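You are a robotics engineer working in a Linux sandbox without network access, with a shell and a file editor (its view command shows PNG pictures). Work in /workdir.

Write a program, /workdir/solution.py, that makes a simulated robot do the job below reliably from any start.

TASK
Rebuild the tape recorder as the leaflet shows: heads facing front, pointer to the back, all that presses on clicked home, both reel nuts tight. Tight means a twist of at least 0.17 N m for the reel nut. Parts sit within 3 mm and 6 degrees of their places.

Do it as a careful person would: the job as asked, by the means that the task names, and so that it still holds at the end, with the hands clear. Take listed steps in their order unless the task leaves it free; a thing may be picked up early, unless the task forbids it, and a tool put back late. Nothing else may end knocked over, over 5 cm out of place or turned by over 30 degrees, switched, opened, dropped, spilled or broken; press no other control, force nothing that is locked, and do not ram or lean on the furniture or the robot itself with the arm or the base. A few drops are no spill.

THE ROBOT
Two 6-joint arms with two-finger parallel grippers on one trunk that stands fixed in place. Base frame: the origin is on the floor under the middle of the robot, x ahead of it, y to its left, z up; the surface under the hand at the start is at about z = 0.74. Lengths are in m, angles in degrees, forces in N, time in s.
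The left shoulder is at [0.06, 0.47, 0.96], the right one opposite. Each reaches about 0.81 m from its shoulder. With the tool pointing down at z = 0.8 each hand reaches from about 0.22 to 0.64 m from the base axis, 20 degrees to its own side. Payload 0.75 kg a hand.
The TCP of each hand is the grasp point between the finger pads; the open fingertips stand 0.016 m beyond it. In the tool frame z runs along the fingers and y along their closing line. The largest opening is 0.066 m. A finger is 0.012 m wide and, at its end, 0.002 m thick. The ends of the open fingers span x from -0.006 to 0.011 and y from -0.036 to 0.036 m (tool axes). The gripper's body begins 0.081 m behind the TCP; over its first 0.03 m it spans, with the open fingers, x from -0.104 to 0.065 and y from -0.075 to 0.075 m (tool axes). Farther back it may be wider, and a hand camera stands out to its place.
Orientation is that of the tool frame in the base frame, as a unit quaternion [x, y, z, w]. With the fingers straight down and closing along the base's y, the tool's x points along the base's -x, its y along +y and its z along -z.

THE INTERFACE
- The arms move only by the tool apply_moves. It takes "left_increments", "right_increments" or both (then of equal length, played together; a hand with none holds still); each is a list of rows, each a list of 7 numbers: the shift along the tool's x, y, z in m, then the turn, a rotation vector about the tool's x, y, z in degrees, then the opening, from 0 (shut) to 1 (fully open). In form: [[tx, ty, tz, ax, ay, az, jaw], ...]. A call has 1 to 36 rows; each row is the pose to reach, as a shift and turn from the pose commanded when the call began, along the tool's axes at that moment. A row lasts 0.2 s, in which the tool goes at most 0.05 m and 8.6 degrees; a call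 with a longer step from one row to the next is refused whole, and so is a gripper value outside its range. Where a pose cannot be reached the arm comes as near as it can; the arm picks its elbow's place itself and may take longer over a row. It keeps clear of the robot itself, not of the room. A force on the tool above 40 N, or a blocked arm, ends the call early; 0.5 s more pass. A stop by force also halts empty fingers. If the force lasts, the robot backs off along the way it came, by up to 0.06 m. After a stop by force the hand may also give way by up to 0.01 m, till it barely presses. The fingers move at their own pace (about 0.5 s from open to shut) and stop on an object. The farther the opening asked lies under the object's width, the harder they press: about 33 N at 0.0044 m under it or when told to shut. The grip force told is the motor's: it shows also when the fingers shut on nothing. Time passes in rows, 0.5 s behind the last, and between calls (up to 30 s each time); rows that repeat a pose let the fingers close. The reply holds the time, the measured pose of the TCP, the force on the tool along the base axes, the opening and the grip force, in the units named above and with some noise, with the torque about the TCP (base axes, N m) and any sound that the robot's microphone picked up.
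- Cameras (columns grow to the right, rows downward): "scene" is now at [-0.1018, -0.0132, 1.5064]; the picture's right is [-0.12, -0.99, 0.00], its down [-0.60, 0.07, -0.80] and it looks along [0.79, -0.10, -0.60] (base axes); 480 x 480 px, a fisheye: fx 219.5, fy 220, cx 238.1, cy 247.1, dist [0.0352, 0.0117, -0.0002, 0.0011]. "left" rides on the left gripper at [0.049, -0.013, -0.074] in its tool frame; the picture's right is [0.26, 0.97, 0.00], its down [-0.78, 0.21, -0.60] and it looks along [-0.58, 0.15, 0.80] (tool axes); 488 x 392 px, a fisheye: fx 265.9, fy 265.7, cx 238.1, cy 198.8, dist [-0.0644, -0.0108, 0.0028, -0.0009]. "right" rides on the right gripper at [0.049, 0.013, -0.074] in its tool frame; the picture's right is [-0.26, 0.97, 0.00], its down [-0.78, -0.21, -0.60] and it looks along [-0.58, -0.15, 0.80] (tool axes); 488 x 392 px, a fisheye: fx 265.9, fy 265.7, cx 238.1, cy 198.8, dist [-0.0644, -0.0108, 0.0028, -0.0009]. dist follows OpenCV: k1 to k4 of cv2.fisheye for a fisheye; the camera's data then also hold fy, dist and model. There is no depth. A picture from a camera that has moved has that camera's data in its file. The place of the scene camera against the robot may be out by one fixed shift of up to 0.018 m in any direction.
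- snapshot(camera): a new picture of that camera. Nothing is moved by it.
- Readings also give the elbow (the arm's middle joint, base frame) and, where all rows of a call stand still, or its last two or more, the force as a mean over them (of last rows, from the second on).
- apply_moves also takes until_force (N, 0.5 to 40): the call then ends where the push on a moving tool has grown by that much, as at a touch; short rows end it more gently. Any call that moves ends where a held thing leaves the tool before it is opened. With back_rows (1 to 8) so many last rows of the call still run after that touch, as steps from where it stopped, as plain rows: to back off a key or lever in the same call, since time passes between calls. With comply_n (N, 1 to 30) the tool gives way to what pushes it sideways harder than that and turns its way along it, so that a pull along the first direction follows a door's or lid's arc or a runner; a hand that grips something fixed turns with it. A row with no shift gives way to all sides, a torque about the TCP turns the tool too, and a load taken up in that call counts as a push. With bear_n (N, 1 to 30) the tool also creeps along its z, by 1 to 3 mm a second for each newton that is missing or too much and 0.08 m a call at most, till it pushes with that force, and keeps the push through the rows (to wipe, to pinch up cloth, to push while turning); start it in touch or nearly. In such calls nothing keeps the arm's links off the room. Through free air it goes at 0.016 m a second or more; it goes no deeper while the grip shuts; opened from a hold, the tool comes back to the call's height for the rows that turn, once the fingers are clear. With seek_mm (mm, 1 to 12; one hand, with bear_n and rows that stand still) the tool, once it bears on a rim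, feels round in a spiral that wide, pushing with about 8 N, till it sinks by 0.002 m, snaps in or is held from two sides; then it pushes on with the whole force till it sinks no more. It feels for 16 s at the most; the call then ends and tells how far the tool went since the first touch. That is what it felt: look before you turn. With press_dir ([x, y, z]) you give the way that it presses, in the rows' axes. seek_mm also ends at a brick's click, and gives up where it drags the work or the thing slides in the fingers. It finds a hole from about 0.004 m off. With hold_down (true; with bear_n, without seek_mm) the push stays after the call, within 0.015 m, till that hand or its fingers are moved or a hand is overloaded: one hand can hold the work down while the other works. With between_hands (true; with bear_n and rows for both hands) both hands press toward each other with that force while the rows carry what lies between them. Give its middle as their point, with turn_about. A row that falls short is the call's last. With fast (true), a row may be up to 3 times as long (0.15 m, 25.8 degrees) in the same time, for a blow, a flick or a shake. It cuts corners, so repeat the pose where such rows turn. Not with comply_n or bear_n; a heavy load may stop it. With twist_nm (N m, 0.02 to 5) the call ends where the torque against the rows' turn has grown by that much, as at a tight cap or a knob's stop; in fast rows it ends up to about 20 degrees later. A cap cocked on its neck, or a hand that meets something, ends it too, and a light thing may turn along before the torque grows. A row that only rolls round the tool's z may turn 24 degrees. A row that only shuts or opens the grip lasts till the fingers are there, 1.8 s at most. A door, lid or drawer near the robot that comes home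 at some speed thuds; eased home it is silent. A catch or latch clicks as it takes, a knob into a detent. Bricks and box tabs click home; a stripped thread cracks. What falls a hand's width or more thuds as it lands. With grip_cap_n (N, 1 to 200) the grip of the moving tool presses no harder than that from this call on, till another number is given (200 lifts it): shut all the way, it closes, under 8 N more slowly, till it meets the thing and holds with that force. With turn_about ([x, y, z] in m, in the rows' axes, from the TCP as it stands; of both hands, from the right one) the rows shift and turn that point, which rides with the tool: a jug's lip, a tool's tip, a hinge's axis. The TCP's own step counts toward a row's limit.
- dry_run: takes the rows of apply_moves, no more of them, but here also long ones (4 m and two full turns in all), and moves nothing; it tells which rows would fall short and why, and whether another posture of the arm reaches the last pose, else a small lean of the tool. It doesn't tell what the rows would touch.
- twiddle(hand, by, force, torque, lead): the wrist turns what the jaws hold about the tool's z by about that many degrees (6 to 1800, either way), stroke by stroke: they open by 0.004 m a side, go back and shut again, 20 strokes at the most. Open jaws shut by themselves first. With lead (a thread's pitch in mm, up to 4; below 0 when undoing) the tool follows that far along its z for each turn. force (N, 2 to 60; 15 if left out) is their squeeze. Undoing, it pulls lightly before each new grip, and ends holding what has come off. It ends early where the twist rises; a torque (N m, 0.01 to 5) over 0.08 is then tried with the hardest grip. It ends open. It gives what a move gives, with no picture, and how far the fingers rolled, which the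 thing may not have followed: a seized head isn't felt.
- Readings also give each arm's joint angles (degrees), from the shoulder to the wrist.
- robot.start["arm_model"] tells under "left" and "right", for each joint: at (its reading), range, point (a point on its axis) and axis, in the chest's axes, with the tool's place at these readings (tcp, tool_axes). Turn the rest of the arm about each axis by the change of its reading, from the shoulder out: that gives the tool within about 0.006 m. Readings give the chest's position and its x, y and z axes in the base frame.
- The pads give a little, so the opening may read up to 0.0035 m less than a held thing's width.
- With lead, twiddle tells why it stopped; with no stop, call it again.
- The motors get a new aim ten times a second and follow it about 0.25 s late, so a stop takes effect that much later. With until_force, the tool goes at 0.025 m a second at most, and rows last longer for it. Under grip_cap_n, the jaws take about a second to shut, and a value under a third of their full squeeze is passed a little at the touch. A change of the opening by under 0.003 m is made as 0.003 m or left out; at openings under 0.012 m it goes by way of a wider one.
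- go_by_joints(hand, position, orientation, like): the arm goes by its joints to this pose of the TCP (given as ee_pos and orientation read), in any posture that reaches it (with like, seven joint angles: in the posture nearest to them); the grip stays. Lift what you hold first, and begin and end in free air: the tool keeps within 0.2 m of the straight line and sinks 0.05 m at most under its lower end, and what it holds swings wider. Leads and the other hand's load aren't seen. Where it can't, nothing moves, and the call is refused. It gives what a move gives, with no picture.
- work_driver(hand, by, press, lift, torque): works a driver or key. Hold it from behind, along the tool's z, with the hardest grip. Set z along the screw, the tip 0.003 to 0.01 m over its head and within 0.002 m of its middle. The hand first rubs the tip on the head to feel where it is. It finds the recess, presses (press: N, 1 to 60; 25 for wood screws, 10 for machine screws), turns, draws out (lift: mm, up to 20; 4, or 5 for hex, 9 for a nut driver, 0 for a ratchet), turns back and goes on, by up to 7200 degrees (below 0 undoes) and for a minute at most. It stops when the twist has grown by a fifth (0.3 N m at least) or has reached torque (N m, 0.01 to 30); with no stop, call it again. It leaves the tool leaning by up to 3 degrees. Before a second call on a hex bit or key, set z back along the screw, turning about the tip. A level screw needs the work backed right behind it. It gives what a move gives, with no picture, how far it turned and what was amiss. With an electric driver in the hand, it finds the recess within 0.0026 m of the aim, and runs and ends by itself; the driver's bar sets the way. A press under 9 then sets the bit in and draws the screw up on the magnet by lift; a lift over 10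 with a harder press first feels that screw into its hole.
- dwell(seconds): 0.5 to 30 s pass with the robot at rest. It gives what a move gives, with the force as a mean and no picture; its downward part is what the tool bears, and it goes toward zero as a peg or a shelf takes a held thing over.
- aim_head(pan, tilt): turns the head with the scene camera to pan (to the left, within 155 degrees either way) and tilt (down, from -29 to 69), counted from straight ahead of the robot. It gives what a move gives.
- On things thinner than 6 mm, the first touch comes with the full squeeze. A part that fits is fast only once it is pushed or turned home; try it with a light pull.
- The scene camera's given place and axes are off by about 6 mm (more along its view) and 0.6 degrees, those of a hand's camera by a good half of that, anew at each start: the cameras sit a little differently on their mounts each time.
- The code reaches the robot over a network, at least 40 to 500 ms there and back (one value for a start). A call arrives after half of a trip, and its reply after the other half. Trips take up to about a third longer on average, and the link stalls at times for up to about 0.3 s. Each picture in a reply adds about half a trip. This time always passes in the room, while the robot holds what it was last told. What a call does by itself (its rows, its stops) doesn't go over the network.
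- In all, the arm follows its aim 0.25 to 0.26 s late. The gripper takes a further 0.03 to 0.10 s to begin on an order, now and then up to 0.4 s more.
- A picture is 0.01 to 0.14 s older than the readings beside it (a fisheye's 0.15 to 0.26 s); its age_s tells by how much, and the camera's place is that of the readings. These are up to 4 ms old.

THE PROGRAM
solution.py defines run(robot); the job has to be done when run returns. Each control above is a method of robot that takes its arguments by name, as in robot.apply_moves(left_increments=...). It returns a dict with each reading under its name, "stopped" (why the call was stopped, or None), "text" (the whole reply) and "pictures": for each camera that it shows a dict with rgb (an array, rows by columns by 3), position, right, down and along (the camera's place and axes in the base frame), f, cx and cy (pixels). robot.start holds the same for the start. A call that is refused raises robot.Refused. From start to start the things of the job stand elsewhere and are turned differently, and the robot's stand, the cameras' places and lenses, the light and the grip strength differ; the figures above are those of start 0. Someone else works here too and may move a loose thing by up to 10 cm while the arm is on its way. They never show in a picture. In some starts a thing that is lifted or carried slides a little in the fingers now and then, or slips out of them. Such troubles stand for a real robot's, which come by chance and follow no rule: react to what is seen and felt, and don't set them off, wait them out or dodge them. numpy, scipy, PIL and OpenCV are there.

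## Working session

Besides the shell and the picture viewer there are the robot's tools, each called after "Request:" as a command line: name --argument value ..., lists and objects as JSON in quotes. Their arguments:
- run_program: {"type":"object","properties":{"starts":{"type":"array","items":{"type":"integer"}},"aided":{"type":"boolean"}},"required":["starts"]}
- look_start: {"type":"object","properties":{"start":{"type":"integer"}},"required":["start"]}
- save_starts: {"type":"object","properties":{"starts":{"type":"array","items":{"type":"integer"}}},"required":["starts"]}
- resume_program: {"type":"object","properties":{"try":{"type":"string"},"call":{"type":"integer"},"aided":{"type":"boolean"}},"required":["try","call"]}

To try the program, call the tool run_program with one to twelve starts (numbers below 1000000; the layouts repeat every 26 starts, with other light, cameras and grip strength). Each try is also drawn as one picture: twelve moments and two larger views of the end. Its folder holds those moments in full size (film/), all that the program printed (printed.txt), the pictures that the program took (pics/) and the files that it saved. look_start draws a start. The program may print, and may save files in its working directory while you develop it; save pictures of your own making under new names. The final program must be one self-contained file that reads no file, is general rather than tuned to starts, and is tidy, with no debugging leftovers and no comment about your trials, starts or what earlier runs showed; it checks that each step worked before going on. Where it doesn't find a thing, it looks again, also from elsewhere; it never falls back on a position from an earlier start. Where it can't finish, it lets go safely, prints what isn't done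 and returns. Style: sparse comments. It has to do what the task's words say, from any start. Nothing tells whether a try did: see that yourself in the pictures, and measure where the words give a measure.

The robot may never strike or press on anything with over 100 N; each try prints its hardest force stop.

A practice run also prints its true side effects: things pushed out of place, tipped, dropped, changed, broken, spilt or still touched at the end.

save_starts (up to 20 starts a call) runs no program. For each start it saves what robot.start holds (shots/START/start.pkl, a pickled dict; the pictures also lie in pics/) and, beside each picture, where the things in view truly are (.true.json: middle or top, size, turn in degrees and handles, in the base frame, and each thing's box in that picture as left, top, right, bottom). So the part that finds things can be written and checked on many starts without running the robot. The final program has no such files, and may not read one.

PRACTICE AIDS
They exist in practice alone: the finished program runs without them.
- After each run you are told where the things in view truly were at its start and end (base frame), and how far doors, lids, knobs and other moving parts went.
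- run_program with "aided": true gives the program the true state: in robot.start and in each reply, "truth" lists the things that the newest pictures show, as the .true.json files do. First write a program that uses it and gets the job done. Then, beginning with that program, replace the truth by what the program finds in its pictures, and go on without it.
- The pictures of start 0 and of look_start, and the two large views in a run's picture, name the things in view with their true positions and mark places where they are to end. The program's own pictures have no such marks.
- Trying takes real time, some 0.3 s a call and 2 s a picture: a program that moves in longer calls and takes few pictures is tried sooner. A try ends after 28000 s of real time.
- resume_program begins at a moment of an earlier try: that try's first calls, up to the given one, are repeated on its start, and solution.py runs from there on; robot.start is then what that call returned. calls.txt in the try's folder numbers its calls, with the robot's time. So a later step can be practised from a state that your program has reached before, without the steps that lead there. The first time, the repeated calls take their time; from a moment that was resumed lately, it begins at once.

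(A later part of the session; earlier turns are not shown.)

Request:
run_program --starts '[364,365,368,370,371,376,378,381,366,373,375,384]' --aided true

```text
start 364: the program ran to its end; ended at 343 s after 130 calls; force stops 0; side effects: none; picture: runs/022_start364/film.png
truly, at the start (base frame, m): guide roller middle [0.326, 0.126, 0.758], turned 139.0 degrees; guide roller middle [0.378, -0.23, 0.758], turned 173.0 degrees; rubber pinch roller middle [0.386, -0.134, 0.758], turned -13.0 degrees; reel platform middle [0.603, 0.327, 0.757], turned -5.0 degrees; reel platform middle [0.305, -0.246, 0.757], turned -42.0 degrees; red tape reel middle [0.542, 0.443, 0.765], turned -110.0 degrees; empty silver reel middle [0.543, -0.193, 0.765], turned -70.0 degrees; black erase head middle [0.447, 0.417, 0.759], turned 32.0 degrees; red record head middle [0.422, 0.377, 0.766], turned -90.0 degrees; blue play head middle [0.422, 0.453, 0.766], turned -90.0 degrees; head cover middle [0.291, 0.285, 0.758], turned -101.0 degrees; roller cap middle [0.527, -0.061, 0.756], turned 76.0 degrees; roller cap middle [0.311, 0.014, 0.756], turned -33.0 degrees; roller cap middle [0.448, -0.236, 0.756], turned -58.0 degrees; speed knob middle [0.264, 0.064, 0.751], turned 87.0 degrees; reel nut middle [0.332, -0.095, 0.758], turned -90.0 degrees
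truly, at the end (base frame, m): guide roller middle [0.378, -0.23, 0.758], turned 173.0 degrees; rubber pinch roller middle [0.386, -0.134, 0.758], turned -13.0 degrees; reel platform middle [0.603, 0.327, 0.757], turned -5.0 degrees; reel platform middle [0.529, 0.057, 0.827], turned 93.0 degrees; red tape reel middle [0.542, 0.443, 0.765], turned -110.0 degrees; empty silver reel middle [0.543, -0.193, 0.765], turned -70.0 degrees; head cover middle [0.291, 0.285, 0.758], turned -101.0 degrees; roller cap middle [0.448, -0.236, 0.756], turned -58.0 degrees; reel nut middle [0.332, -0.095, 0.758], turned -90.0 degrees; reel nut middle [0.332, -0.157, 0.758], turned -90.0 degrees; tape recorder deck middle [0.477, 0.125, 0.803], turned -90.0 degrees; teal job board middle [0.447, 0.125, 0.753], turned -90.0 degrees; tape recorder leaflet middle [0.803, 0.114, 0.873], turned -82.0 degrees
real 1831 cpu 294 calls 130 rss 414

start 365: the program ran to its end; ended at 314 s after 104 calls; force stops 0; side effects: none; picture: runs/022_start365/film.png
truly, at the start (base frame, m): guide roller middle [0.608, -0.214, 0.758], turned -19.0 degrees; guide roller middle [0.418, -0.202, 0.758], turned 85.0 degrees; rubber pinch roller middle [0.268, -0.194, 0.753], turned 154.0 degrees; reel platform middle [0.552, 0.179, 0.757], turned -90.0 degrees; reel platform middle [0.373, -0.366, 0.757], turned -55.0 degrees; red tape reel middle [0.542, 0.293, 0.765], turned -110.0 degrees; empty silver reel middle [0.543, -0.343, 0.765], turned -70.0 degrees; black erase head middle [0.422, 0.265, 0.766], turned -90.0 degrees; red record head middle [0.422, 0.227, 0.766], turned -90.0 degrees; blue play head middle [0.397, 0.307, 0.759], turned 25.0 degrees; head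 cover middle [0.287, 0.219, 0.758], turned -88.0 degrees; roller cap middle [0.33, 0.003, 0.756], turned -62.0 degrees; roller cap middle [0.278, -0.253, 0.756], turned 12.0 degrees; roller cap middle [0.281, -0.073, 0.756], turned -29.0 degrees; speed knob middle [0.253, 0.094, 0.751], turned 50.0 degrees; reel nut middle [0.332, -0.245, 0.758], turned -90.0 degrees
truly, at the end (base frame, m): guide roller middle [0.418, -0.202, 0.758], turned 85.0 degrees; rubber pinch roller middle [0.268, -0.194, 0.753], turned 154.0 degrees; reel platform middle [0.552, 0.179, 0.757], turned -90.0 degrees; reel platform middle [0.529, 0.043, 0.827], turned 44.0 degrees; red tape reel middle [0.542, 0.293, 0.765], turned -110.0 degrees; empty silver reel middle [0.543, -0.343, 0.765], turned -70.0 degrees; head cover middle [0.287, 0.219, 0.758], turned -88.0 degrees; roller cap middle [0.33, 0.003, 0.756], turned -62.0 degrees; roller cap middle [0.278, -0.253, 0.756], turned 12.0 degrees; roller cap middle [0.281, -0.073, 0.756], turned -29.0 degrees; reel nut middle [0.332, -0.245, 0.758], turned -90.0 degrees; reel nut middle [0.339, -0.298, 0.758], turned -139.0 degrees; tape recorder deck middle [0.477, -0.025, 0.803], turned -90.0 degrees; teal job board middle [0.447, -0.025, 0.753], turned -90.0 degrees; tape recorder leaflet middle [0.807, -0.018, 0.873], turned -93.0 degrees
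real 1926 cpu 350 calls 104 rss 415

start 368: the program ran to its end; ended at 300 s after 116 calls; force stops 0; side effects: none; picture: runs/022_start368/film.png
truly, at the start (base frame, m): guide roller middle [0.348, 0.002, 0.758], turned 20.0 degrees; guide roller middle [0.427, -0.387, 0.758], turned -171.0 degrees; rubber pinch roller middle [0.319, -0.384, 0.754], turned -84.0 degrees; reel platform middle [0.596, 0.166, 0.757], turned 19.0 degrees; reel platform middle [0.602, -0.229, 0.757], turned -90.0 degrees; red tape reel middle [0.592, 0.293, 0.765], turned -110.0 degrees; empty silver reel middle [0.593, -0.343, 0.765], turned -70.0 degrees; black erase head middle [0.472, 0.265, 0.766], turned -90.0 degrees; red record head middle [0.472, 0.227, 0.766], turned -90.0 degrees; blue play head middle [0.472, 0.303, 0.766], turned -90.0 degrees; head cover middle [0.377, 0.194, 0.758], turned -18.0 degrees; roller cap middle [0.345, -0.193, 0.756], turned -20.0 degrees; roller cap middle [0.307, -0.09, 0.745], turned -47.0 degrees; speed knob middle [0.306, 0.252, 0.751], turned 85.0 degrees; reel nut middle [0.382, -0.245, 0.758], turned -90.0 degrees; reel nut middle [0.382, -0.307, 0.758], turned -90.0 degrees
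truly, at the end (base frame, m): guide roller middle [0.348, 0.002, 0.758], turned 20.0 degrees; guide roller middle [0.427, -0.387, 0.758], turned -171.0 degrees; rubber pinch roller middle [0.319, -0.383, 0.754], turned -86.0 degrees; reel platform middle [0.579, 0.043, 0.827], turned -125.0 degrees; reel platform middle [0.602, -0.229, 0.757], turned -90.0 degrees; red tape reel middle [0.592, 0.293, 0.765], turned -110.0 degrees; empty silver reel middle [0.593, -0.343, 0.765], turned -70.0 degrees; head cover middle [0.377, 0.194, 0.758], turned -18.0 degrees; roller cap middle [0.345, -0.193, 0.756], turned -20.0 degrees; roller cap middle [0.307, -0.09, 0.745], turned -47.0 degrees; speed knob middle [0.306, 0.252, 0.751], turned 85.0 degrees; reel nut middle [0.382, -0.245, 0.758], turned -90.0 degrees; reel nut middle [0.382, -0.307, 0.758], turned -90.0 degrees; tape recorder deck middle [0.527, -0.025, 0.803], turned -90.0 degrees; teal job board middle [0.497, -0.025, 0.753], turned -90.0 degrees; tape recorder leaflet middle [0.883, -0.046, 0.873], turned -95.0 degrees
real 1787 cpu 273 calls 116 rss 411

start 370: the program ran to its end; ended at 209 s after 95 calls; force stops 0; side effects: none; picture: runs/022_start370/film.png
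truly, at the start (base frame, m): guide roller middle [0.448, -0.259, 0.758], turned 33.0 degrees; guide roller middle [0.302, -0.127, 0.747], turned -164.0 degrees; rubber pinch roller middle [0.396, -0.374, 0.753], turned 125.0 degrees; reel platform middle [0.602, 0.229, 0.757], turned -90.0 degrees; reel platform middle [0.321, -0.223, 0.755], turned 93.0 degrees; red tape reel middle [0.593, 0.343, 0.765], turned -110.0 degrees; empty silver reel middle [0.593, -0.293, 0.765], turned -70.0 degrees; black erase head middle [0.472, 0.315, 0.766], turned -90.0 degrees; red record head middle [0.472, 0.277, 0.766], turned -90.0 degrees; blue play head middle [0.472, 0.353, 0.766], turned -90.0 degrees; head cover middle [0.352, 0.223, 0.758], turned -120.0 degrees; roller cap middle [0.346, -0.322, 0.756], turned 48.0 degrees; speed knob middle [0.479, 0.436, 0.751], turned 1.0 degrees; reel nut middle [0.382, -0.195, 0.758], turned -90.0 degrees; reel nut middle [0.382, -0.257, 0.758], turned -90.0 degrees; tape recorder deck middle [0.527, 0.025, 0.803], turned -90.0 degrees
truly, at the end (base frame, m): guide roller middle [0.448, -0.259, 0.758], turned 33.0 degrees; guide roller middle [0.302, -0.127, 0.747], turned -164.0 degrees; rubber pinch roller middle [0.396, -0.374, 0.753], turned 125.0 degrees; reel platform middle [0.321, -0.223, 0.755], turned 93.0 degrees; red tape reel middle [0.58, 0.093, 0.838], turned -99.0 degrees; empty silver reel middle [0.593, -0.293, 0.765], turned -70.0 degrees; black erase head middle [0.472, 0.315, 0.766], turned -90.0 degrees; red record head middle [0.472, 0.277, 0.766], turned -90.0 degrees; blue play head middle [0.472, 0.353, 0.766], turned -90.0 degrees; head cover middle [0.352, 0.223, 0.758], turned -120.0 degrees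; roller cap middle [0.724, -0.336, 0.745], turned 155.0 degrees; roller cap middle [0.6, -0.187, 0.756], turned -180.0 degrees; roller cap middle [0.346, -0.322, 0.756], turned 47.0 degrees; speed knob middle [0.479, 0.436, 0.751], turned 1.0 degrees; reel nut middle [0.382, -0.195, 0.758], turned -90.0 degrees; reel nut middle [0.382, -0.257, 0.758], turned -90.0 degrees
real 1536 cpu 228 calls 95 rss 468

start 371: the program ran to its end; ended at 723 s after 176 calls; force stops 0; side effects: none; picture: runs/022_start371/film.png
truly, at the start (base frame, m): guide roller middle [0.475, -0.338, 0.758], turned 109.0 degrees; guide roller middle [0.368, -0.338, 0.758], turned -34.0 degrees; rubber pinch roller middle [0.574, -0.152, 0.758], turned -19.0 degrees; reel platform middle [0.65, 0.234, 0.757], turned 170.0 degrees; reel platform middle [0.458, -0.208, 0.757], turned -160.0 degrees; red tape reel middle [0.593, 0.343, 0.765], turned -110.0 degrees; empty silver reel middle [0.593, -0.293, 0.765], turned -70.0 degrees; black erase head middle [0.472, 0.315, 0.766], turned -90.0 degrees; red record head middle [0.472, 0.277, 0.766], turned -90.0 degrees; blue play head middle [0.472, 0.353, 0.766], turned -90.0 degrees; head cover middle [0.335, 0.198, 0.758], turned -82.0 degrees; roller cap middle [0.349, -0.073, 0.756], turned 24.0 degrees; roller cap middle [0.524, -0.18, 0.756], turned 156.0 degrees; speed knob middle [0.311, 0.024, 0.751], turned -81.0 degrees; reel nut middle [0.37, -0.186, 0.758], turned 54.0 degrees; reel nut middle [0.38, -0.231, 0.758], turned 32.0 degrees
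truly, at the end (base frame, m): guide roller middle [0.475, -0.338, 0.758], turned 109.0 degrees; guide roller middle [0.368, -0.338, 0.758], turned -34.0 degrees; reel platform middle [0.367, -0.016, 0.757], turned -154.0 degrees; reel platform middle [0.579, -0.043, 0.828], turned 116.0 degrees; red tape reel middle [0.593, 0.343, 0.765], turned -110.0 degrees; empty silver reel middle [0.588, -0.014, 0.836], turned -114.0 degrees; black erase head middle [0.472, 0.315, 0.766], turned -90.0 degrees; red record head middle [0.472, 0.277, 0.766], turned -90.0 degrees; head cover middle [0.335, 0.198, 0.758], turned -82.0 degrees; roller cap middle [0.349, -0.073, 0.756], turned 24.0 degrees; roller cap middle [0.658, -0.179, 0.756], turned -71.0 degrees; speed knob middle [0.311, 0.024, 0.751], turned -81.0 degrees; reel nut middle [0.37, -0.186, 0.758], turned 54.0 degrees; reel nut middle [0.38, -0.231, 0.758], turned 32.0 degrees
^^^^^^^^^^
  File "solution.py", line 612, in follow
    done = self.send(aims, [self.jaw if jaw is None else jaw] * len(aims), **options)
  File "solution.py", line 582, in send
    self.read(self.robot.apply_moves(**{self.name + '_increments': np.round(rows, 6).tolist()}, **options))
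              ~~~~~~~~~~~~~~~~~~~~~~^^^^^^^^^^^^^^^^^^^^^^^^^^^^^^^^^^^^^^^^^^^^^^^^^^^^^^^^^^^^^^^^^^^^^^
  File "solution.py", line 2507, in call
    if res.get('t', 0) > globals().get('T_LIMIT', 3000): raise _TimeUp()
                                                         ^^^^^^^^^^^^^^^
<run_path>._TimeUp

real 2619 cpu 645 calls 176 rss 463

start 376: the program ran to its end; ended at 738 s after 153 calls; force stops 0; side effects: none; picture: runs/022_start376/film.png
truly, at the start (base frame, m): guide roller middle [0.344, -0.081, 0.758], turned 79.0 degrees; guide roller middle [0.447, -0.315, 0.758], turned -55.0 degrees; rubber pinch roller middle [0.318, -0.277, 0.753], turned -116.0 degrees; reel platform middle [0.47, 0.341, 0.752], turned -57.0 degrees; reel platform middle [0.333, -0.417, 0.757], turned 0.0 degrees; red tape reel middle [0.592, 0.243, 0.765], turned -110.0 degrees; empty silver reel middle [0.593, -0.393, 0.765], turned -70.0 degrees; black erase head middle [0.472, 0.215, 0.766], turned -90.0 degrees; red record head middle [0.472, 0.177, 0.766], turned -90.0 degrees; blue play head middle [0.456, 0.276, 0.759], turned -78.0 degrees; head cover middle [0.362, 0.162, 0.758], turned -23.0 degrees; roller cap middle [0.428, -0.402, 0.756], turned -78.0 degrees; roller cap middle [0.658, -0.301, 0.756], turned -5.0 degrees; roller cap middle [0.305, -0.222, 0.745], turned 9.0 degrees; speed knob middle [0.692, 0.249, 0.749], turned -78.0 degrees; reel nut middle [0.382, -0.295, 0.758], turned -90.0 degrees
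truly, at the end (base frame, m): guide roller middle [0.344, -0.081, 0.758], turned 79.0 degrees; guide roller middle [0.447, -0.315, 0.758], turned -55.0 degrees; rubber pinch roller middle [0.318, -0.277, 0.753], turned -116.0 degrees; reel platform middle [0.47, 0.341, 0.752], turned -57.0 degrees; reel platform middle [0.579, -0.007, 0.828], turned -156.0 degrees; red tape reel middle [0.564, -0.043, 0.835], turned -75.0 degrees; empty silver reel middle [0.593, -0.393, 0.765], turned -70.0 degrees; head cover middle [0.362, 0.162, 0.758], turned -23.0 degrees; roller cap middle [0.428, -0.402, 0.756], turned -78.0 degrees; roller cap middle [0.658, -0.301, 0.756], turned -5.0 degrees; roller cap middle [0.305, -0.222, 0.745], turned 9.0 degrees; speed knob middle [0.692, 0.249, 0.749], turned -78.0 degrees; reel nut middle [0.382, -0.295, 0.758], turned -90.0 degrees; reel nut middle [0.387, -0.368, 0.758], turned 112.0 degrees; tape recorder deck middle [0.527, -0.075, 0.803], turned -90.0 degrees; teal job board middle [0.497, -0.075, 0.753], turned -90.0 degrees
^^^^^^^^^^
  File "solution.py", line 612, in follow
    done = self.send(aims, [self.jaw if jaw is None else jaw] * len(aims), **options)
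  File "solution.py", line 582, in send
    self.read(self.robot.apply_moves(**{self.name + '_increments': np.round(rows, 6).tolist()}, **options))
              ~~~~~~~~~~~~~~~~~~~~~~^^^^^^^^^^^^^^^^^^^^^^^^^^^^^^^^^^^^^^^^^^^^^^^^^^^^^^^^^^^^^^^^^^^^^^
  File "solution.py", line 2507, in call
    if res.get('t', 0) > globals().get('T_LIMIT', 3000): raise _TimeUp()
                                                         ^^^^^^^^^^^^^^^
<run_path>._TimeUp

real 2796 cpu 790 calls 153 rss 500

start 378: the program ran to its end; ended at 756 s after 146 calls; force stops 0; side effects: none; picture: runs/022_start378/film.png
truly, at the start (base frame, m): guide roller middle [0.342, -0.109, 0.758], turned 106.0 degrees; guide roller middle [0.544, -0.155, 0.758], turned -5.0 degrees; rubber pinch roller middle [0.694, -0.26, 0.747], turned 15.0 degrees; reel platform middle [0.362, 0.064, 0.757], turned -161.0 degrees; reel platform middle [0.322, -0.321, 0.755], turned -13.0 degrees; red tape reel middle [0.592, 0.343, 0.765], turned -110.0 degrees; empty silver reel middle [0.593, -0.293, 0.765], turned -70.0 degrees; black erase head middle [0.472, 0.315, 0.766], turned -90.0 degrees; red record head middle [0.472, 0.277, 0.766], turned -90.0 degrees; blue play head middle [0.488, 0.375, 0.759], turned -140.0 degrees; head cover middle [0.387, 0.244, 0.758], turned -34.0 degrees; roller cap middle [0.497, -0.301, 0.756], turned 180.0 degrees; roller cap middle [0.478, -0.362, 0.756], turned 49.0 degrees; roller cap middle [0.465, -0.193, 0.756], turned -40.0 degrees; speed knob middle [0.694, 0.337, 0.749], turned 100.0 degrees; reel nut middle [0.382, -0.195, 0.758], turned -90.0 degrees
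truly, at the end (base frame, m): guide roller middle [0.342, -0.109, 0.758], turned 106.0 degrees; guide roller middle [0.544, -0.154, 0.758], turned -5.0 degrees; rubber pinch roller middle [0.694, -0.26, 0.747], turned 15.0 degrees; reel platform middle [0.362, 0.064, 0.757], turned -161.0 degrees; reel platform middle [0.322, -0.321, 0.755], turned -13.0 degrees; red tape reel middle [0.592, 0.343, 0.765], turned -110.0 degrees; empty silver reel middle [0.53, -0.144, 0.795], turned -85.0 degrees; black erase head middle [0.472, 0.315, 0.766], turned -90.0 degrees; red record head middle [0.472, 0.277, 0.766], turned -90.0 degrees; blue play head middle [0.488, 0.375, 0.759], turned -140.0 degrees; head cover middle [0.387, 0.244, 0.758], turned -34.0 degrees; roller cap middle [0.465, -0.193, 0.756], turned -40.0 degrees; speed knob middle [0.694, 0.337, 0.749], turned 100.0 degrees; reel nut middle [0.382, -0.195, 0.758], turned -90.0 degrees; reel nut middle [0.382, -0.257, 0.758], turned -90.0 degrees; tape recorder deck middle [0.527, 0.025, 0.803], turned -90.0 degrees
^^^^^^^^^^
  File "solution.py", line 612, in follow
    done = self.send(aims, [self.jaw if jaw is None else jaw] * len(aims), **options)
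  File "solution.py", line 582, in send
    self.read(self.robot.apply_moves(**{self.name + '_increments': np.round(rows, 6).tolist()}, **options))
              ~~~~~~~~~~~~~~~~~~~~~~^^^^^^^^^^^^^^^^^^^^^^^^^^^^^^^^^^^^^^^^^^^^^^^^^^^^^^^^^^^^^^^^^^^^^^
  File "solution.py", line 2507, in call
    if res.get('t', 0) > globals().get('T_LIMIT', 3000): raise _TimeUp()
                                                         ^^^^^^^^^^^^^^^
<run_path>._TimeUp

real 2899 cpu 861 calls 146 rss 432

start 381: the program ran to its end; ended at 436 s after 104 calls; force stops 0; side effects: none; picture: runs/022_start381/film.png
truly, at the start (base frame, m): guide roller middle [0.376, -0.137, 0.758], turned 11.0 degrees; guide roller middle [0.268, -0.204, 0.75], turned 90.0 degrees; rubber pinch roller middle [0.381, -0.288, 0.758], turned 178.0 degrees; reel platform middle [0.474, 0.271, 0.757], turned -103.0 degrees; reel platform middle [0.437, -0.237, 0.757], turned 90.0 degrees; red tape reel middle [0.543, 0.393, 0.765], turned -110.0 degrees; empty silver reel middle [0.543, -0.243, 0.765], turned -70.0 degrees; black erase head middle [0.434, 0.365, 0.766], turned -96.0 degrees; red record head middle [0.422, 0.327, 0.766], turned -90.0 degrees; head cover middle [0.356, 0.322, 0.758], turned 81.0 degrees; roller cap middle [0.327, 0.129, 0.756], turned -33.0 degrees; roller cap middle [0.648, -0.158, 0.745], turned 80.0 degrees; roller cap middle [0.312, 0.075, 0.756], turned 61.0 degrees; speed knob middle [0.279, 0.42, 0.76], turned 168.0 degrees; reel nut middle [0.326, -0.164, 0.758], turned 125.0 degrees; reel nut middle [0.332, -0.207, 0.758], turned -90.0 degrees
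truly, at the end (base frame, m): guide roller middle [0.376, -0.137, 0.758], turned 11.0 degrees; guide roller middle [0.268, -0.204, 0.75], turned 90.0 degrees; rubber pinch roller middle [0.381, -0.288, 0.758], turned 178.0 degrees; reel platform middle [0.474, 0.271, 0.757], turned -103.0 degrees; reel platform middle [0.437, -0.237, 0.757], turned 90.0 degrees; red tape reel middle [0.53, 0.143, 0.826], turned 120.0 degrees; empty silver reel middle [0.543, -0.243, 0.765], turned -70.0 degrees; head cover middle [0.356, 0.322, 0.758], turned 81.0 degrees; speed knob middle [0.279, 0.42, 0.76], turned 168.0 degrees; reel nut middle [0.326, -0.164, 0.758], turned 125.0 degrees; reel nut middle [0.332, -0.207, 0.758], turned -90.0 degrees; tape recorder deck middle [0.477, 0.075, 0.803], turned -90.0 degrees; teal job board middle [0.447, 0.075, 0.753], turned -90.0 degrees; tape recorder leaflet middle [0.812, 0.101, 0.873], turned -93.0 degrees
real 2336 cpu 493 calls 104 rss 487

start 366: the program ran to its end; ended at 721 s after 190 calls; force stops 0; side effects: none; picture: runs/022_start366/film.png
truly, at the start (base frame, m): guide roller middle [0.373, -0.125, 0.758], turned 89.0 degrees; guide roller middle [0.375, -0.308, 0.758], turned -63.0 degrees; rubber pinch roller middle [0.319, -0.187, 0.754], turned 98.0 degrees; reel platform middle [0.653, 0.237, 0.757], turned -86.0 degrees; reel platform middle [0.706, -0.148, 0.746], turned 137.0 degrees; red tape reel middle [0.593, 0.343, 0.765], turned -110.0 degrees; empty silver reel middle [0.593, -0.293, 0.765], turned -70.0 degrees; black erase head middle [0.472, 0.315, 0.766], turned -90.0 degrees; red record head middle [0.472, 0.277, 0.766], turned -90.0 degrees; blue play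 head middle [0.472, 0.353, 0.766], turned -90.0 degrees; head cover middle [0.374, 0.147, 0.758], turned 87.0 degrees; roller cap middle [0.318, 0.022, 0.747], turned 81.0 degrees; roller cap middle [0.303, -0.122, 0.745], turned 77.0 degrees; roller cap middle [0.492, -0.332, 0.756], turned 25.0 degrees; speed knob middle [0.31, 0.268, 0.751], turned -99.0 degrees; reel nut middle [0.4, -0.184, 0.758], turned 97.0 degrees
truly, at the end (base frame, m): guide roller middle [0.373, -0.125, 0.758], turned 89.0 degrees; guide roller middle [0.375, -0.308, 0.758], turned -63.0 degrees; rubber pinch roller middle [0.319, -0.187, 0.754], turned 98.0 degrees; reel platform middle [0.653, 0.237, 0.757], turned -86.0 degrees; reel platform middle [0.706, -0.148, 0.746], turned 137.0 degrees; red tape reel middle [0.593, 0.343, 0.765], turned -110.0 degrees; empty silver reel middle [0.593, -0.293, 0.765], turned -70.0 degrees; black erase head middle [0.472, 0.315, 0.766], turned -90.0 degrees; red record head middle [0.472, 0.277, 0.766], turned -90.0 degrees; blue play head middle [0.472, 0.353, 0.766], turned -90.0 degrees; head cover middle [0.537, 0.005, 0.826], turned 89.0 degrees; roller cap middle [0.303, -0.122, 0.745], turned 77.0 degrees; roller cap middle [0.492, -0.332, 0.756], turned 25.0 degrees; reel nut middle [0.4, -0.184, 0.758], turned 97.0 degrees; reel nut middle [0.398, -0.252, 0.758], turned -94.0 degrees; tape recorder deck middle [0.527, 0.025, 0.803], turned -90.0 degrees
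^^^^^^^^^^
  File "solution.py", line 612, in follow
    done = self.send(aims, [self.jaw if jaw is None else jaw] * len(aims), **options)
  File "solution.py", line 582, in send
    self.read(self.robot.apply_moves(**{self.name + '_increments': np.round(rows, 6).tolist()}, **options))
              ~~~~~~~~~~~~~~~~~~~~~~^^^^^^^^^^^^^^^^^^^^^^^^^^^^^^^^^^^^^^^^^^^^^^^^^^^^^^^^^^^^^^^^^^^^^^
  File "solution.py", line 2507, in call
    if res.get('t', 0) > globals().get('T_LIMIT', 3000): raise _TimeUp()
                                                         ^^^^^^^^^^^^^^^
<run_path>._TimeUp

real 2419 cpu 438 calls 190 rss 415

start 373: the program ran to its end; ended at 76 s after 38 calls; force stops 0; side effects: none; picture: runs/022_start373/film.png
truly, at the start (base frame, m): guide roller middle [0.389, -0.116, 0.758], turned 110.0 degrees; guide roller middle [0.66, -0.098, 0.758], turned -22.0 degrees; rubber pinch roller middle [0.351, -0.02, 0.758], turned -154.0 degrees; reel platform middle [0.323, 0.18, 0.756], turned -114.0 degrees; reel platform middle [0.602, -0.129, 0.757], turned -90.0 degrees; red tape reel middle [0.592, 0.393, 0.765], turned -110.0 degrees; empty silver reel middle [0.593, -0.243, 0.765], turned -70.0 degrees; black erase head middle [0.472, 0.365, 0.766], turned -90.0 degrees; red record head middle [0.472, 0.327, 0.766], turned -90.0 degrees; blue play head middle [0.472, 0.403, 0.766], turned -90.0 degrees; head cover middle [0.353, 0.397, 0.758], turned 77.0 degrees; roller cap middle [0.306, 0.019, 0.745], turned -125.0 degrees; roller cap middle [0.365, 0.115, 0.756], turned -80.0 degrees; roller cap middle [0.469, -0.278, 0.756], turned -59.0 degrees; reel nut middle [0.371, -0.162, 0.758], turned 120.0 degrees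; reel nut middle [0.382, -0.207, 0.758], turned -90.0 degrees
truly, at the end (base frame, m): guide roller middle [0.389, -0.116, 0.758], turned 110.0 degrees; guide roller middle [0.66, -0.098, 0.758], turned -22.0 degrees; rubber pinch roller middle [0.351, -0.02, 0.758], turned -154.0 degrees; reel platform middle [0.323, 0.18, 0.756], turned -114.0 degrees; reel platform middle [0.602, -0.129, 0.757], turned -90.0 degrees; red tape reel middle [0.592, 0.393, 0.765], turned -110.0 degrees; empty silver reel middle [0.593, -0.243, 0.765], turned -70.0 degrees; red record head middle [0.472, 0.327, 0.766], turned -90.0 degrees; head cover middle [0.353, 0.397, 0.758], turned 77.0 degrees; roller cap middle [0.306, 0.019, 0.745], turned -125.0 degrees; roller cap middle [0.365, 0.115, 0.756], turned -80.0 degrees; roller cap middle [0.469, -0.278, 0.756], turned -59.0 degrees; speed knob middle [0.691, 0.225, 0.749], turned 176.0 degrees; reel nut middle [0.371, -0.162, 0.758], turned 120.0 degrees; reel nut middle [0.382, -0.207, 0.758], turned -90.0 degrees; tape recorder deck middle [0.527, 0.075, 0.803], turned -90.0 degrees
real 1323 cpu 211 calls 38 rss 413

start 375: the program ran to its end; ended at 477 s after 172 calls; force stops 1, the hardest at 40 N; side effects: recorder pinch is still touched; picture: runs/022_start375/film.png
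truly, at the start (base frame, m): guide roller middle [0.474, -0.187, 0.758], turned 129.0 degrees; guide roller middle [0.341, -0.174, 0.758], turned 94.0 degrees; rubber pinch roller middle [0.695, -0.14, 0.747], turned -43.0 degrees; reel platform middle [0.346, 0.224, 0.757], turned -14.0 degrees; reel platform middle [0.346, 0.03, 0.757], turned -148.0 degrees; red tape reel middle [0.593, 0.393, 0.765], turned -110.0 degrees; empty silver reel middle [0.593, -0.243, 0.765], turned -70.0 degrees; black erase head middle [0.446, 0.364, 0.759], turned -131.0 degrees; red record head middle [0.454, 0.305, 0.759], turned -133.0 degrees; blue play head middle [0.452, 0.431, 0.759], turned 30.0 degrees; head cover middle [0.406, 0.43, 0.758], turned -93.0 degrees; roller cap middle [0.44, -0.311, 0.756], turned 145.0 degrees; roller cap middle [0.407, -0.168, 0.756], turned -45.0 degrees; speed knob middle [0.493, 0.449, 0.76], turned 100.0 degrees; reel nut middle [0.363, -0.134, 0.758], turned 58.0 degrees; reel nut middle [0.382, -0.207, 0.758], turned -90.0 degrees
truly, at the end (base frame, m): guide roller middle [0.474, -0.187, 0.758], turned 129.0 degrees; guide roller middle [0.341, -0.174, 0.758], turned 94.0 degrees; rubber pinch roller middle [0.68, -0.237, 0.752], turned -55.0 degrees; reel platform middle [0.346, 0.224, 0.757], turned -14.0 degrees; reel platform middle [0.346, 0.03, 0.757], turned -148.0 degrees; red tape reel middle [0.592, 0.393, 0.765], turned -110.0 degrees; empty silver reel middle [0.592, -0.243, 0.765], turned -70.0 degrees; blue play head middle [0.452, 0.431, 0.759], turned 30.0 degrees; head cover middle [0.426, -0.115, 0.758], turned -29.0 degrees; roller cap middle [0.44, -0.311, 0.756], turned 145.0 degrees; roller cap middle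 [0.677, -0.357, 0.745], turned -93.0 degrees; roller cap middle [0.407, -0.168, 0.756], turned -45.0 degrees; reel nut middle [0.363, -0.134, 0.758], turned 58.0 degrees; reel nut middle [0.382, -0.207, 0.758], turned -90.0 degrees; tape recorder deck middle [0.527, 0.075, 0.803], turned -90.0 degrees; teal job board middle [0.497, 0.075, 0.753], turned -90.0 degrees
aside
    self.set_down(frames[(cost - frames[:, 2, 2] + self.whim(2)(cost.shape)).argmin()])
    ~~~~~~~~~~~~~^^^^^^^^^^^^^^^^^^^^^^^^^^^^^^^^^^^^^^^^^^^^^^^^^^^^^^^^^^^^^^^^^^^^^^
  File "solution.py", line 1968, in set_down
    self.travel(arm, hold.tool(frame, 0.02), hold)
    ~~~~~~~~~~~^^^^^^^^^^^^^^^^^^^^^^^^^^^^^^^^^^^
  File "solution.py", line 1674, in travel
    self.move(arm, goal, hold)
    ~~~~~~~~~^^^^^^^^^^^^^^^^^
  File "solution.py", line 1660, in move
    raise Trouble('the %s hand was stopped on its way' % arm.name)
<run_path>.Trouble: the right hand was stopped on its way

real 2107 cpu 346 calls 172 rss 413

start 384: the program ran to its end; ended at 362 s after 130 calls; force stops 0; side effects: none; picture: runs/022_start384/film.png
truly, at the start (base frame, m): guide roller middle [0.317, -0.471, 0.758], turned -44.0 degrees; guide roller middle [0.299, -0.209, 0.758], turned 107.0 degrees; rubber pinch roller middle [0.286, -0.362, 0.758], turned -175.0 degrees; reel platform middle [0.552, 0.079, 0.757], turned -90.0 degrees; red tape reel middle [0.543, 0.193, 0.765], turned -110.0 degrees; empty silver reel middle [0.543, -0.443, 0.765], turned -70.0 degrees; black erase head middle [0.422, 0.165, 0.766], turned -90.0 degrees; red record head middle [0.422, 0.127, 0.766], turned -90.0 degrees; blue play head middle [0.422, 0.203, 0.766], turned -90.0 degrees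; head cover middle [0.364, 0.279, 0.757], turned 82.0 degrees; roller cap middle [0.417, -0.501, 0.756], turned -9.0 degrees; roller cap middle [0.68, -0.295, 0.745], turned -115.0 degrees; roller cap middle [0.511, -0.31, 0.756], turned 24.0 degrees; speed knob middle [0.644, 0.068, 0.749], turned 25.0 degrees; reel nut middle [0.332, -0.345, 0.758], turned -90.0 degrees; reel nut middle [0.332, -0.407, 0.758], turned -90.0 degrees
truly, at the end (base frame, m): guide roller middle [0.317, -0.471, 0.758], turned -44.0 degrees; guide roller middle [0.299, -0.209, 0.758], turned 107.0 degrees; rubber pinch roller middle [0.286, -0.362, 0.758], turned -175.0 degrees; reel platform middle [0.358, 0.194, 0.757], turned 149.0 degrees; reel platform middle [0.643, -0.322, 0.746], turned -114.0 degrees; red tape reel middle [0.543, 0.193, 0.765], turned -110.0 degrees; empty silver reel middle [0.543, -0.443, 0.765], turned -70.0 degrees; black erase head middle [0.422, 0.165, 0.766], turned -90.0 degrees; blue play head middle [0.422, 0.203, 0.766], turned -90.0 degrees; head cover middle [0.377, -0.446, 0.758], turned -90.0 degrees; roller cap middle [0.417, -0.501, 0.756], turned -9.0 degrees; roller cap middle [0.68, -0.295, 0.745], turned -115.0 degrees; reel nut middle [0.332, -0.345, 0.758], turned -90.0 degrees; reel nut middle [0.332, -0.407, 0.758], turned -90.0 degrees; teal job board middle [0.447, -0.125, 0.753], turned -90.0 degrees; tape recorder deck middle [0.477, -0.125, 0.803], turned -90.0 degrees
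real 1562 cpu 211 calls 130 rss 411
```

```bash
cd /workdir && cp final_v1.py solution.py && for s in 364 365 368 370 381 373 384; do echo "=== $s"; ls runs/022_start$s | head -20 | tr '\n' ' '; echo; grep -v '^ *$' runs/022_start$s/out.txt | cut -c1-170 | grep -i -E 'DROPPED|trouble|slip|END|STRANDED|AFTER|PICKED|again|not ' | head -14; done
```

```text
=== 364
calls.txt film film.png keep_59.pkl log.pkl out.txt pics printed.txt solution.py 
===== DROPPED
Trying again: the platform is not on its post.
END t 342.2
=== 365
calls.txt film film.png keep_54.pkl log.pkl out.txt pics printed.txt solution.py 
===== DROPPED
Trying again: the platform is not on its post.
END t 313.0
=== 368
calls.txt film film.png keep_58.pkl log.pkl out.txt pics printed.txt solution.py 
===== DROPPED
Trying again: test.
END t 299.8
=== 370
calls.txt film film.png keep_90.pkl log.pkl out.txt pics printed.txt solution.py 
===== DROPPED
END t 209.3
=== 381
calls.txt film film.png keep_57.pkl log.pkl out.txt pics printed.txt solution.py 
===== DROPPED
Trying again: test.
END t 435.1
=== 373
calls.txt film film.png log.pkl out.txt pics printed.txt solution.py 
STRANDED []
AFTER [('cover', array([-172.7,  322.2,    7.6]))]
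END t 49.9
=== 384
calls.txt film film.png keep_39.pkl keep_43.pkl keep_65.pkl log.pkl out.txt pics printed.txt solution.py 
STRANDED ['platform']
AFTER [('platform', array([ 75.3, 204.6,   6.2])), ('cover', array([ -99.4, -319.3,    7.8])), ('platform', array([ 165.5, -196.3,   -5.4]))]
PICKED platform
END t 362.0
```

```bash
cd /workdir && cat src/cell.py
```

```text
# ---------------------------------------------------------------- looking and moving about

HAND_POINTS = np.vstack([both_sides(TIP_POINTS, JAW), both_sides(SHANK_POINTS, JAW), BODY_POINTS])
FACINGS = np.array([facing(h * DEG, a * DEG) for h in range(-180, 180, 15) for a in (-45, -35, -25, -12, 0, 12, 25, 35, 45)])
TOUR = [np.array([x, y * side, 0]) * MM for side in (1, -1) for x, y in (
    (-170, 0), (-180, 150), (-180, 290), (-170, 420), (-40, 400), (110, 380), (130, 230), (165, 70), (-20, 230))]
NOOKS = [np.array(p) * MM for p in ((-50, 70, DECK), (-50, -70, DECK), (50, 70, DECK), (50, -70, DECK),
                                    (160, 110, 0), (160, -110, 0), (0, 500, 0), (0, -500, 0))]
TRUNK = [box(-200, 185, -700, 700, 700, 850, BLACK)]
HOLDERS = [np.array([*p, 16]) * MM for p in STANDS + SLOTS]
PATIENCE = 3600


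def touching(point, tips):
    """Tool poses of all facings that have the tool's points `tips` at a point."""
    tools = np.tile(np.eye(4), (len(FACINGS), 1, 1))
    tools[:, :3, :3] = FACINGS
    tools[:, :3, 3] = point - (FACINGS @ np.asarray(tips)[..., None])[..., 0]
    return tools


def raised(tools, height):
    return tools + pose(Z * height) - np.eye(4)


class Cell:
    """The two arms and what is known about the bench."""

    def __init__(self, robot):
        bench = find_bench(View(robot.start['pictures']['scene']))
        self.arms, self.between = [Arm(robot, name, bench) for name in ('left', 'right')], -bench[1, 3]
        self.backdrop = [([box(195, 400, -220, 220, TABLE, 320, WHITE, trust=0)], np.eye(4))]
        self.loose, self.fitted = [], []
        self.wanted = [kind for kind, seats, _, _ in STEPS for _ in seats]
        self.last_seen, self.letdowns, self.blind_spots, self.upset = {}, [], [], set()
        for arm in self.arms:
            view = View(robot.start['pictures'][arm.name])
            arm.find_mount(view)
            locate(arm, arm.placed(view))

    def fixtures(self, but=None):
        return self.backdrop + [(BULKS[part.kind], part.T) for part in self.fitted if part is not but]

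    def things(self, but=None):
        return self.fixtures(but) + [(SHAPES[part.kind], part.T) for part in self.loose if part is not but]

    def relief(self, but=None):
        return Relief([(BENCH, np.eye(4)), (TRUNK, self.arms[0].base)] + self.things(but))

    def move(self, arm, goal, hold=None):
        relief = self.relief(hold and hold.part)
        outline, step, jaw = (np.vstack([HAND_POINTS, hold.outline]), 0.025, 0.0) if hold else (HAND_POINTS, 0.035, 1.0)
        for _ in range(2):
            if arm.follow(route(arm, goal, relief, outline, step), jaw):
                tell(arm, 'travel miss %s' % (gap(goal, arm.tool) / U6))  #D
                return
            tell(arm, 'TRAVEL CUT %s' % (gap(goal, arm.tool) / U6))  #D
            if arm.reply['stopped']:
                raise Trouble('the %s hand was stopped on its way' % arm.name)
        if arm.miss(goal) > 0.012:
            raise Trouble('the %s hand does not get to its goal' % arm.name)

    def park(self, arm):
        if not arm.parked:
            self.move(arm, arm.base @ pose([0.33, arm.side * 0.45, 0.98], facing(0)))
            arm.parked = True

    def travel(self, arm, goal, hold=None):
        for other in self.arms:
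            if other is not arm:
                self.park(other)
        arm.parked = False
        self.move(arm, goal, hold)

    def look(self, arm, hold=None):
        """A picture from the hand's camera, located on the bench."""
        view = arm.picture()
        bare = list(view.riders)
        if hold:
            view.riders.append((BULKS[hold.part.kind], inv(hold.grip @ arm.mount)))
        before = view.T  #D
        landmarks = [(LANDMARKS[part.kind], part.T) for part in self.fitted if part.kind in LANDMARKS]
        view.support = locate(arm, view, landmarks, self.things(hold and hold.part))
        view.riders = bare
        noted_view(self, arm, view, before, hold)  #D
        return view

    def look_at(self, p, distance, taken=(), axis=None):
        """A view of a point that differs from those taken, along the axis if one is given; None if there is none."""
        relief, options = self.relief(), []
        for arm in self.arms:
            gaze = unit(PAD + X * 0.008 - arm.mount[:3, 3])
            tools, rays = touching(p, arm.mount[:3, 3] + gaze * distance), FACINGS @ gaze
            cost = posture_cost(arm, tools) + room_cost(relief, raised(tools, -0.01), JAW) + 0.5 * arm.parked
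            cost += (np.arccos(-rays[:, 2]) / (20 * DEG) - 1.1) ** 2 if axis is None else (np.abs(rays @ axis) / 0.12 - 6) ** 2
            cost += 0.3 * np.nan_to_num(np.abs(arm.joints(tools) - arm.q)).max(1)
            cost += 0.5 * unit(rays * [1, 1, 0]) @ unit(p * [1, 0.6, 0])
            cost += 10 * (cast(p + Z * 0.02, -rays, [(BENCH, np.eye(4))] + self.backdrop)[3] >= 0)
            for view in taken:
                cost += 3 * np.exp(-((rays - unit(p - view.T[:3, 3])) ** 2).sum(1) / 0.2)
            for eye in self.blind_spots[-6:]:
                cost += 2 * np.exp(-((p - rays * distance - eye) ** 2).sum(1) / 0.04 ** 2)
            options.append((cost.min(), arm, tools[cost.argmin()]))
        cost, arm, tool = min(options, key=lambda o: o[0])
        if not np.isfinite(cost):
            return None
        try:
            self.travel(arm, tool)
        except Trouble as trouble:
            print('Looking from elsewhere: %s.' % trouble)
        view = self.look(arm)
        if view.support:
            return view
        self.blind_spots.append(view.T[:3, 3])
        return None

    def views(self, points, distance, taken=(), axis=None):
        views = []
        for p in points:
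            near = [v for v in [*taken, *views] if angle(p - v.T[:3, 3], v.T[:3, 2]) < 25 * DEG]
            views += filter(None, [self.look_at(p, distance, near, axis)])
        return views

    def strikes(self, p):
        """How often taking a part from this place has failed."""
        return sum(np.linalg.norm(p - q) < 0.015 for q in self.letdowns)

    def take_stock(self, views, hints=(), reach=np.inf):
        """Bring the list of loose parts up to date with these views, within reach of the first hint."""
        sights = [Sight(view, self.fixtures(), self.upset) for view in views]

        def gone(part):
            p = part.middle
            near = [s for s in best_sights(sights, p) if s.shows(p, RADII[part.kind]) > 0.8 and s.pixel(p) < 1.1]
            return near and max(s.worth(part.kind, part.T) for s in near) < 0.15 * part.evidence

        def admits(p):
            near = np.isinf(reach) or np.linalg.norm(p - hints[0]) < reach
            return near and self.strikes(p) < 3 and not any(within(part, p, 0.014) for part in self.fitted)

        kept = [part for part in self.loose if not gone(part)]
        self.last_seen.update({part.kind: part.middle for part in self.loose if part not in kept})
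        found = find_parts(sights, self.wanted, kept, hints, admits)
        tell_stock(self, kept, found)  #D
        self.loose = sort_out(kept + found, self.wanted)

    def survey(self):
        views = [view for view in [self.look_at(p, 0.24) for p in TOUR] if view]
        if not views:
            raise Lost('the bench is not in sight')
        self.backdrop = [(LEAFLET, find_leaflet(views))]
        self.take_stock(views, HOLDERS)

    def inspect(self, part):
        """Find a part anew in close views; in more of them if it could be taken for something else."""
        p, views, here, end_on = part.middle, [], [part], False
        self.last_seen[part.kind] = p
        for _ in range(3):
            views += self.views([p] * 2, 0.165, views, part.T[:3, 2] if end_on else None)
            if views:
                self.loose = [other for other in self.loose if other not in here]
                self.take_stock(views, [p], 0.13)
                here = [other for other in self.loose if np.linalg.norm(other.middle - p) < 0.015]
            if not here or end_on:
                break
            # Only a look at its ends tells which way a cap lies.
            part = here[0]
            end_on = part.kind == 'cap' and abs(part.T[2, 2]) < 0.5
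            if not end_on and (part.lead > CLEAR_LEAD or len(views) > 2):
                break
        self.letdowns += [] if here else [p]
        for other in here:
            other.inspected = True

    def has(self, kind):
        return any(part.kind == kind for part in self.loose)

    def search(self, kind):
        """Look for a missing kind, first where it was last seen."""
        last = self.last_seen.get(kind, NOOKS[4])
        points = [last] * 2 + sorted(TOUR + NOOKS, key=lambda p: np.linalg.norm(p - last))
        taken = []
        for i in range(0, 2 * len(points), 2):
            if i == len(points):
                self.letdowns.clear()
            taken += self.views((2 * points)[i:i + 2], 0.22, taken)
            self.take_stock(taken[-3:], HOLDERS * (kind in HEADS + REELS))
            if self.has(kind):
                return
        raise Lost('the %s is nowhere to be seen' % kind)

    def choose(self, kind):
        """A loose part of this kind whose place is well known."""
        for _ in range(14):
            if max(arm.reply['t'] for arm in self.arms) > PATIENCE:
                raise Lost('the job has taken too long')
            self.loose = [part for part in self.loose if self.strikes(part.middle) < 3]
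            if not self.has(kind):
                self.search(kind)
            part = min((p for p in self.loose if p.kind == kind), key=lambda p: (self.strikes(p.middle), not p.inspected, p.tilt))
            if part.inspected:
                return part
            self.inspect(part)
        raise Lost('the %s cannot be made out' % kind)
```

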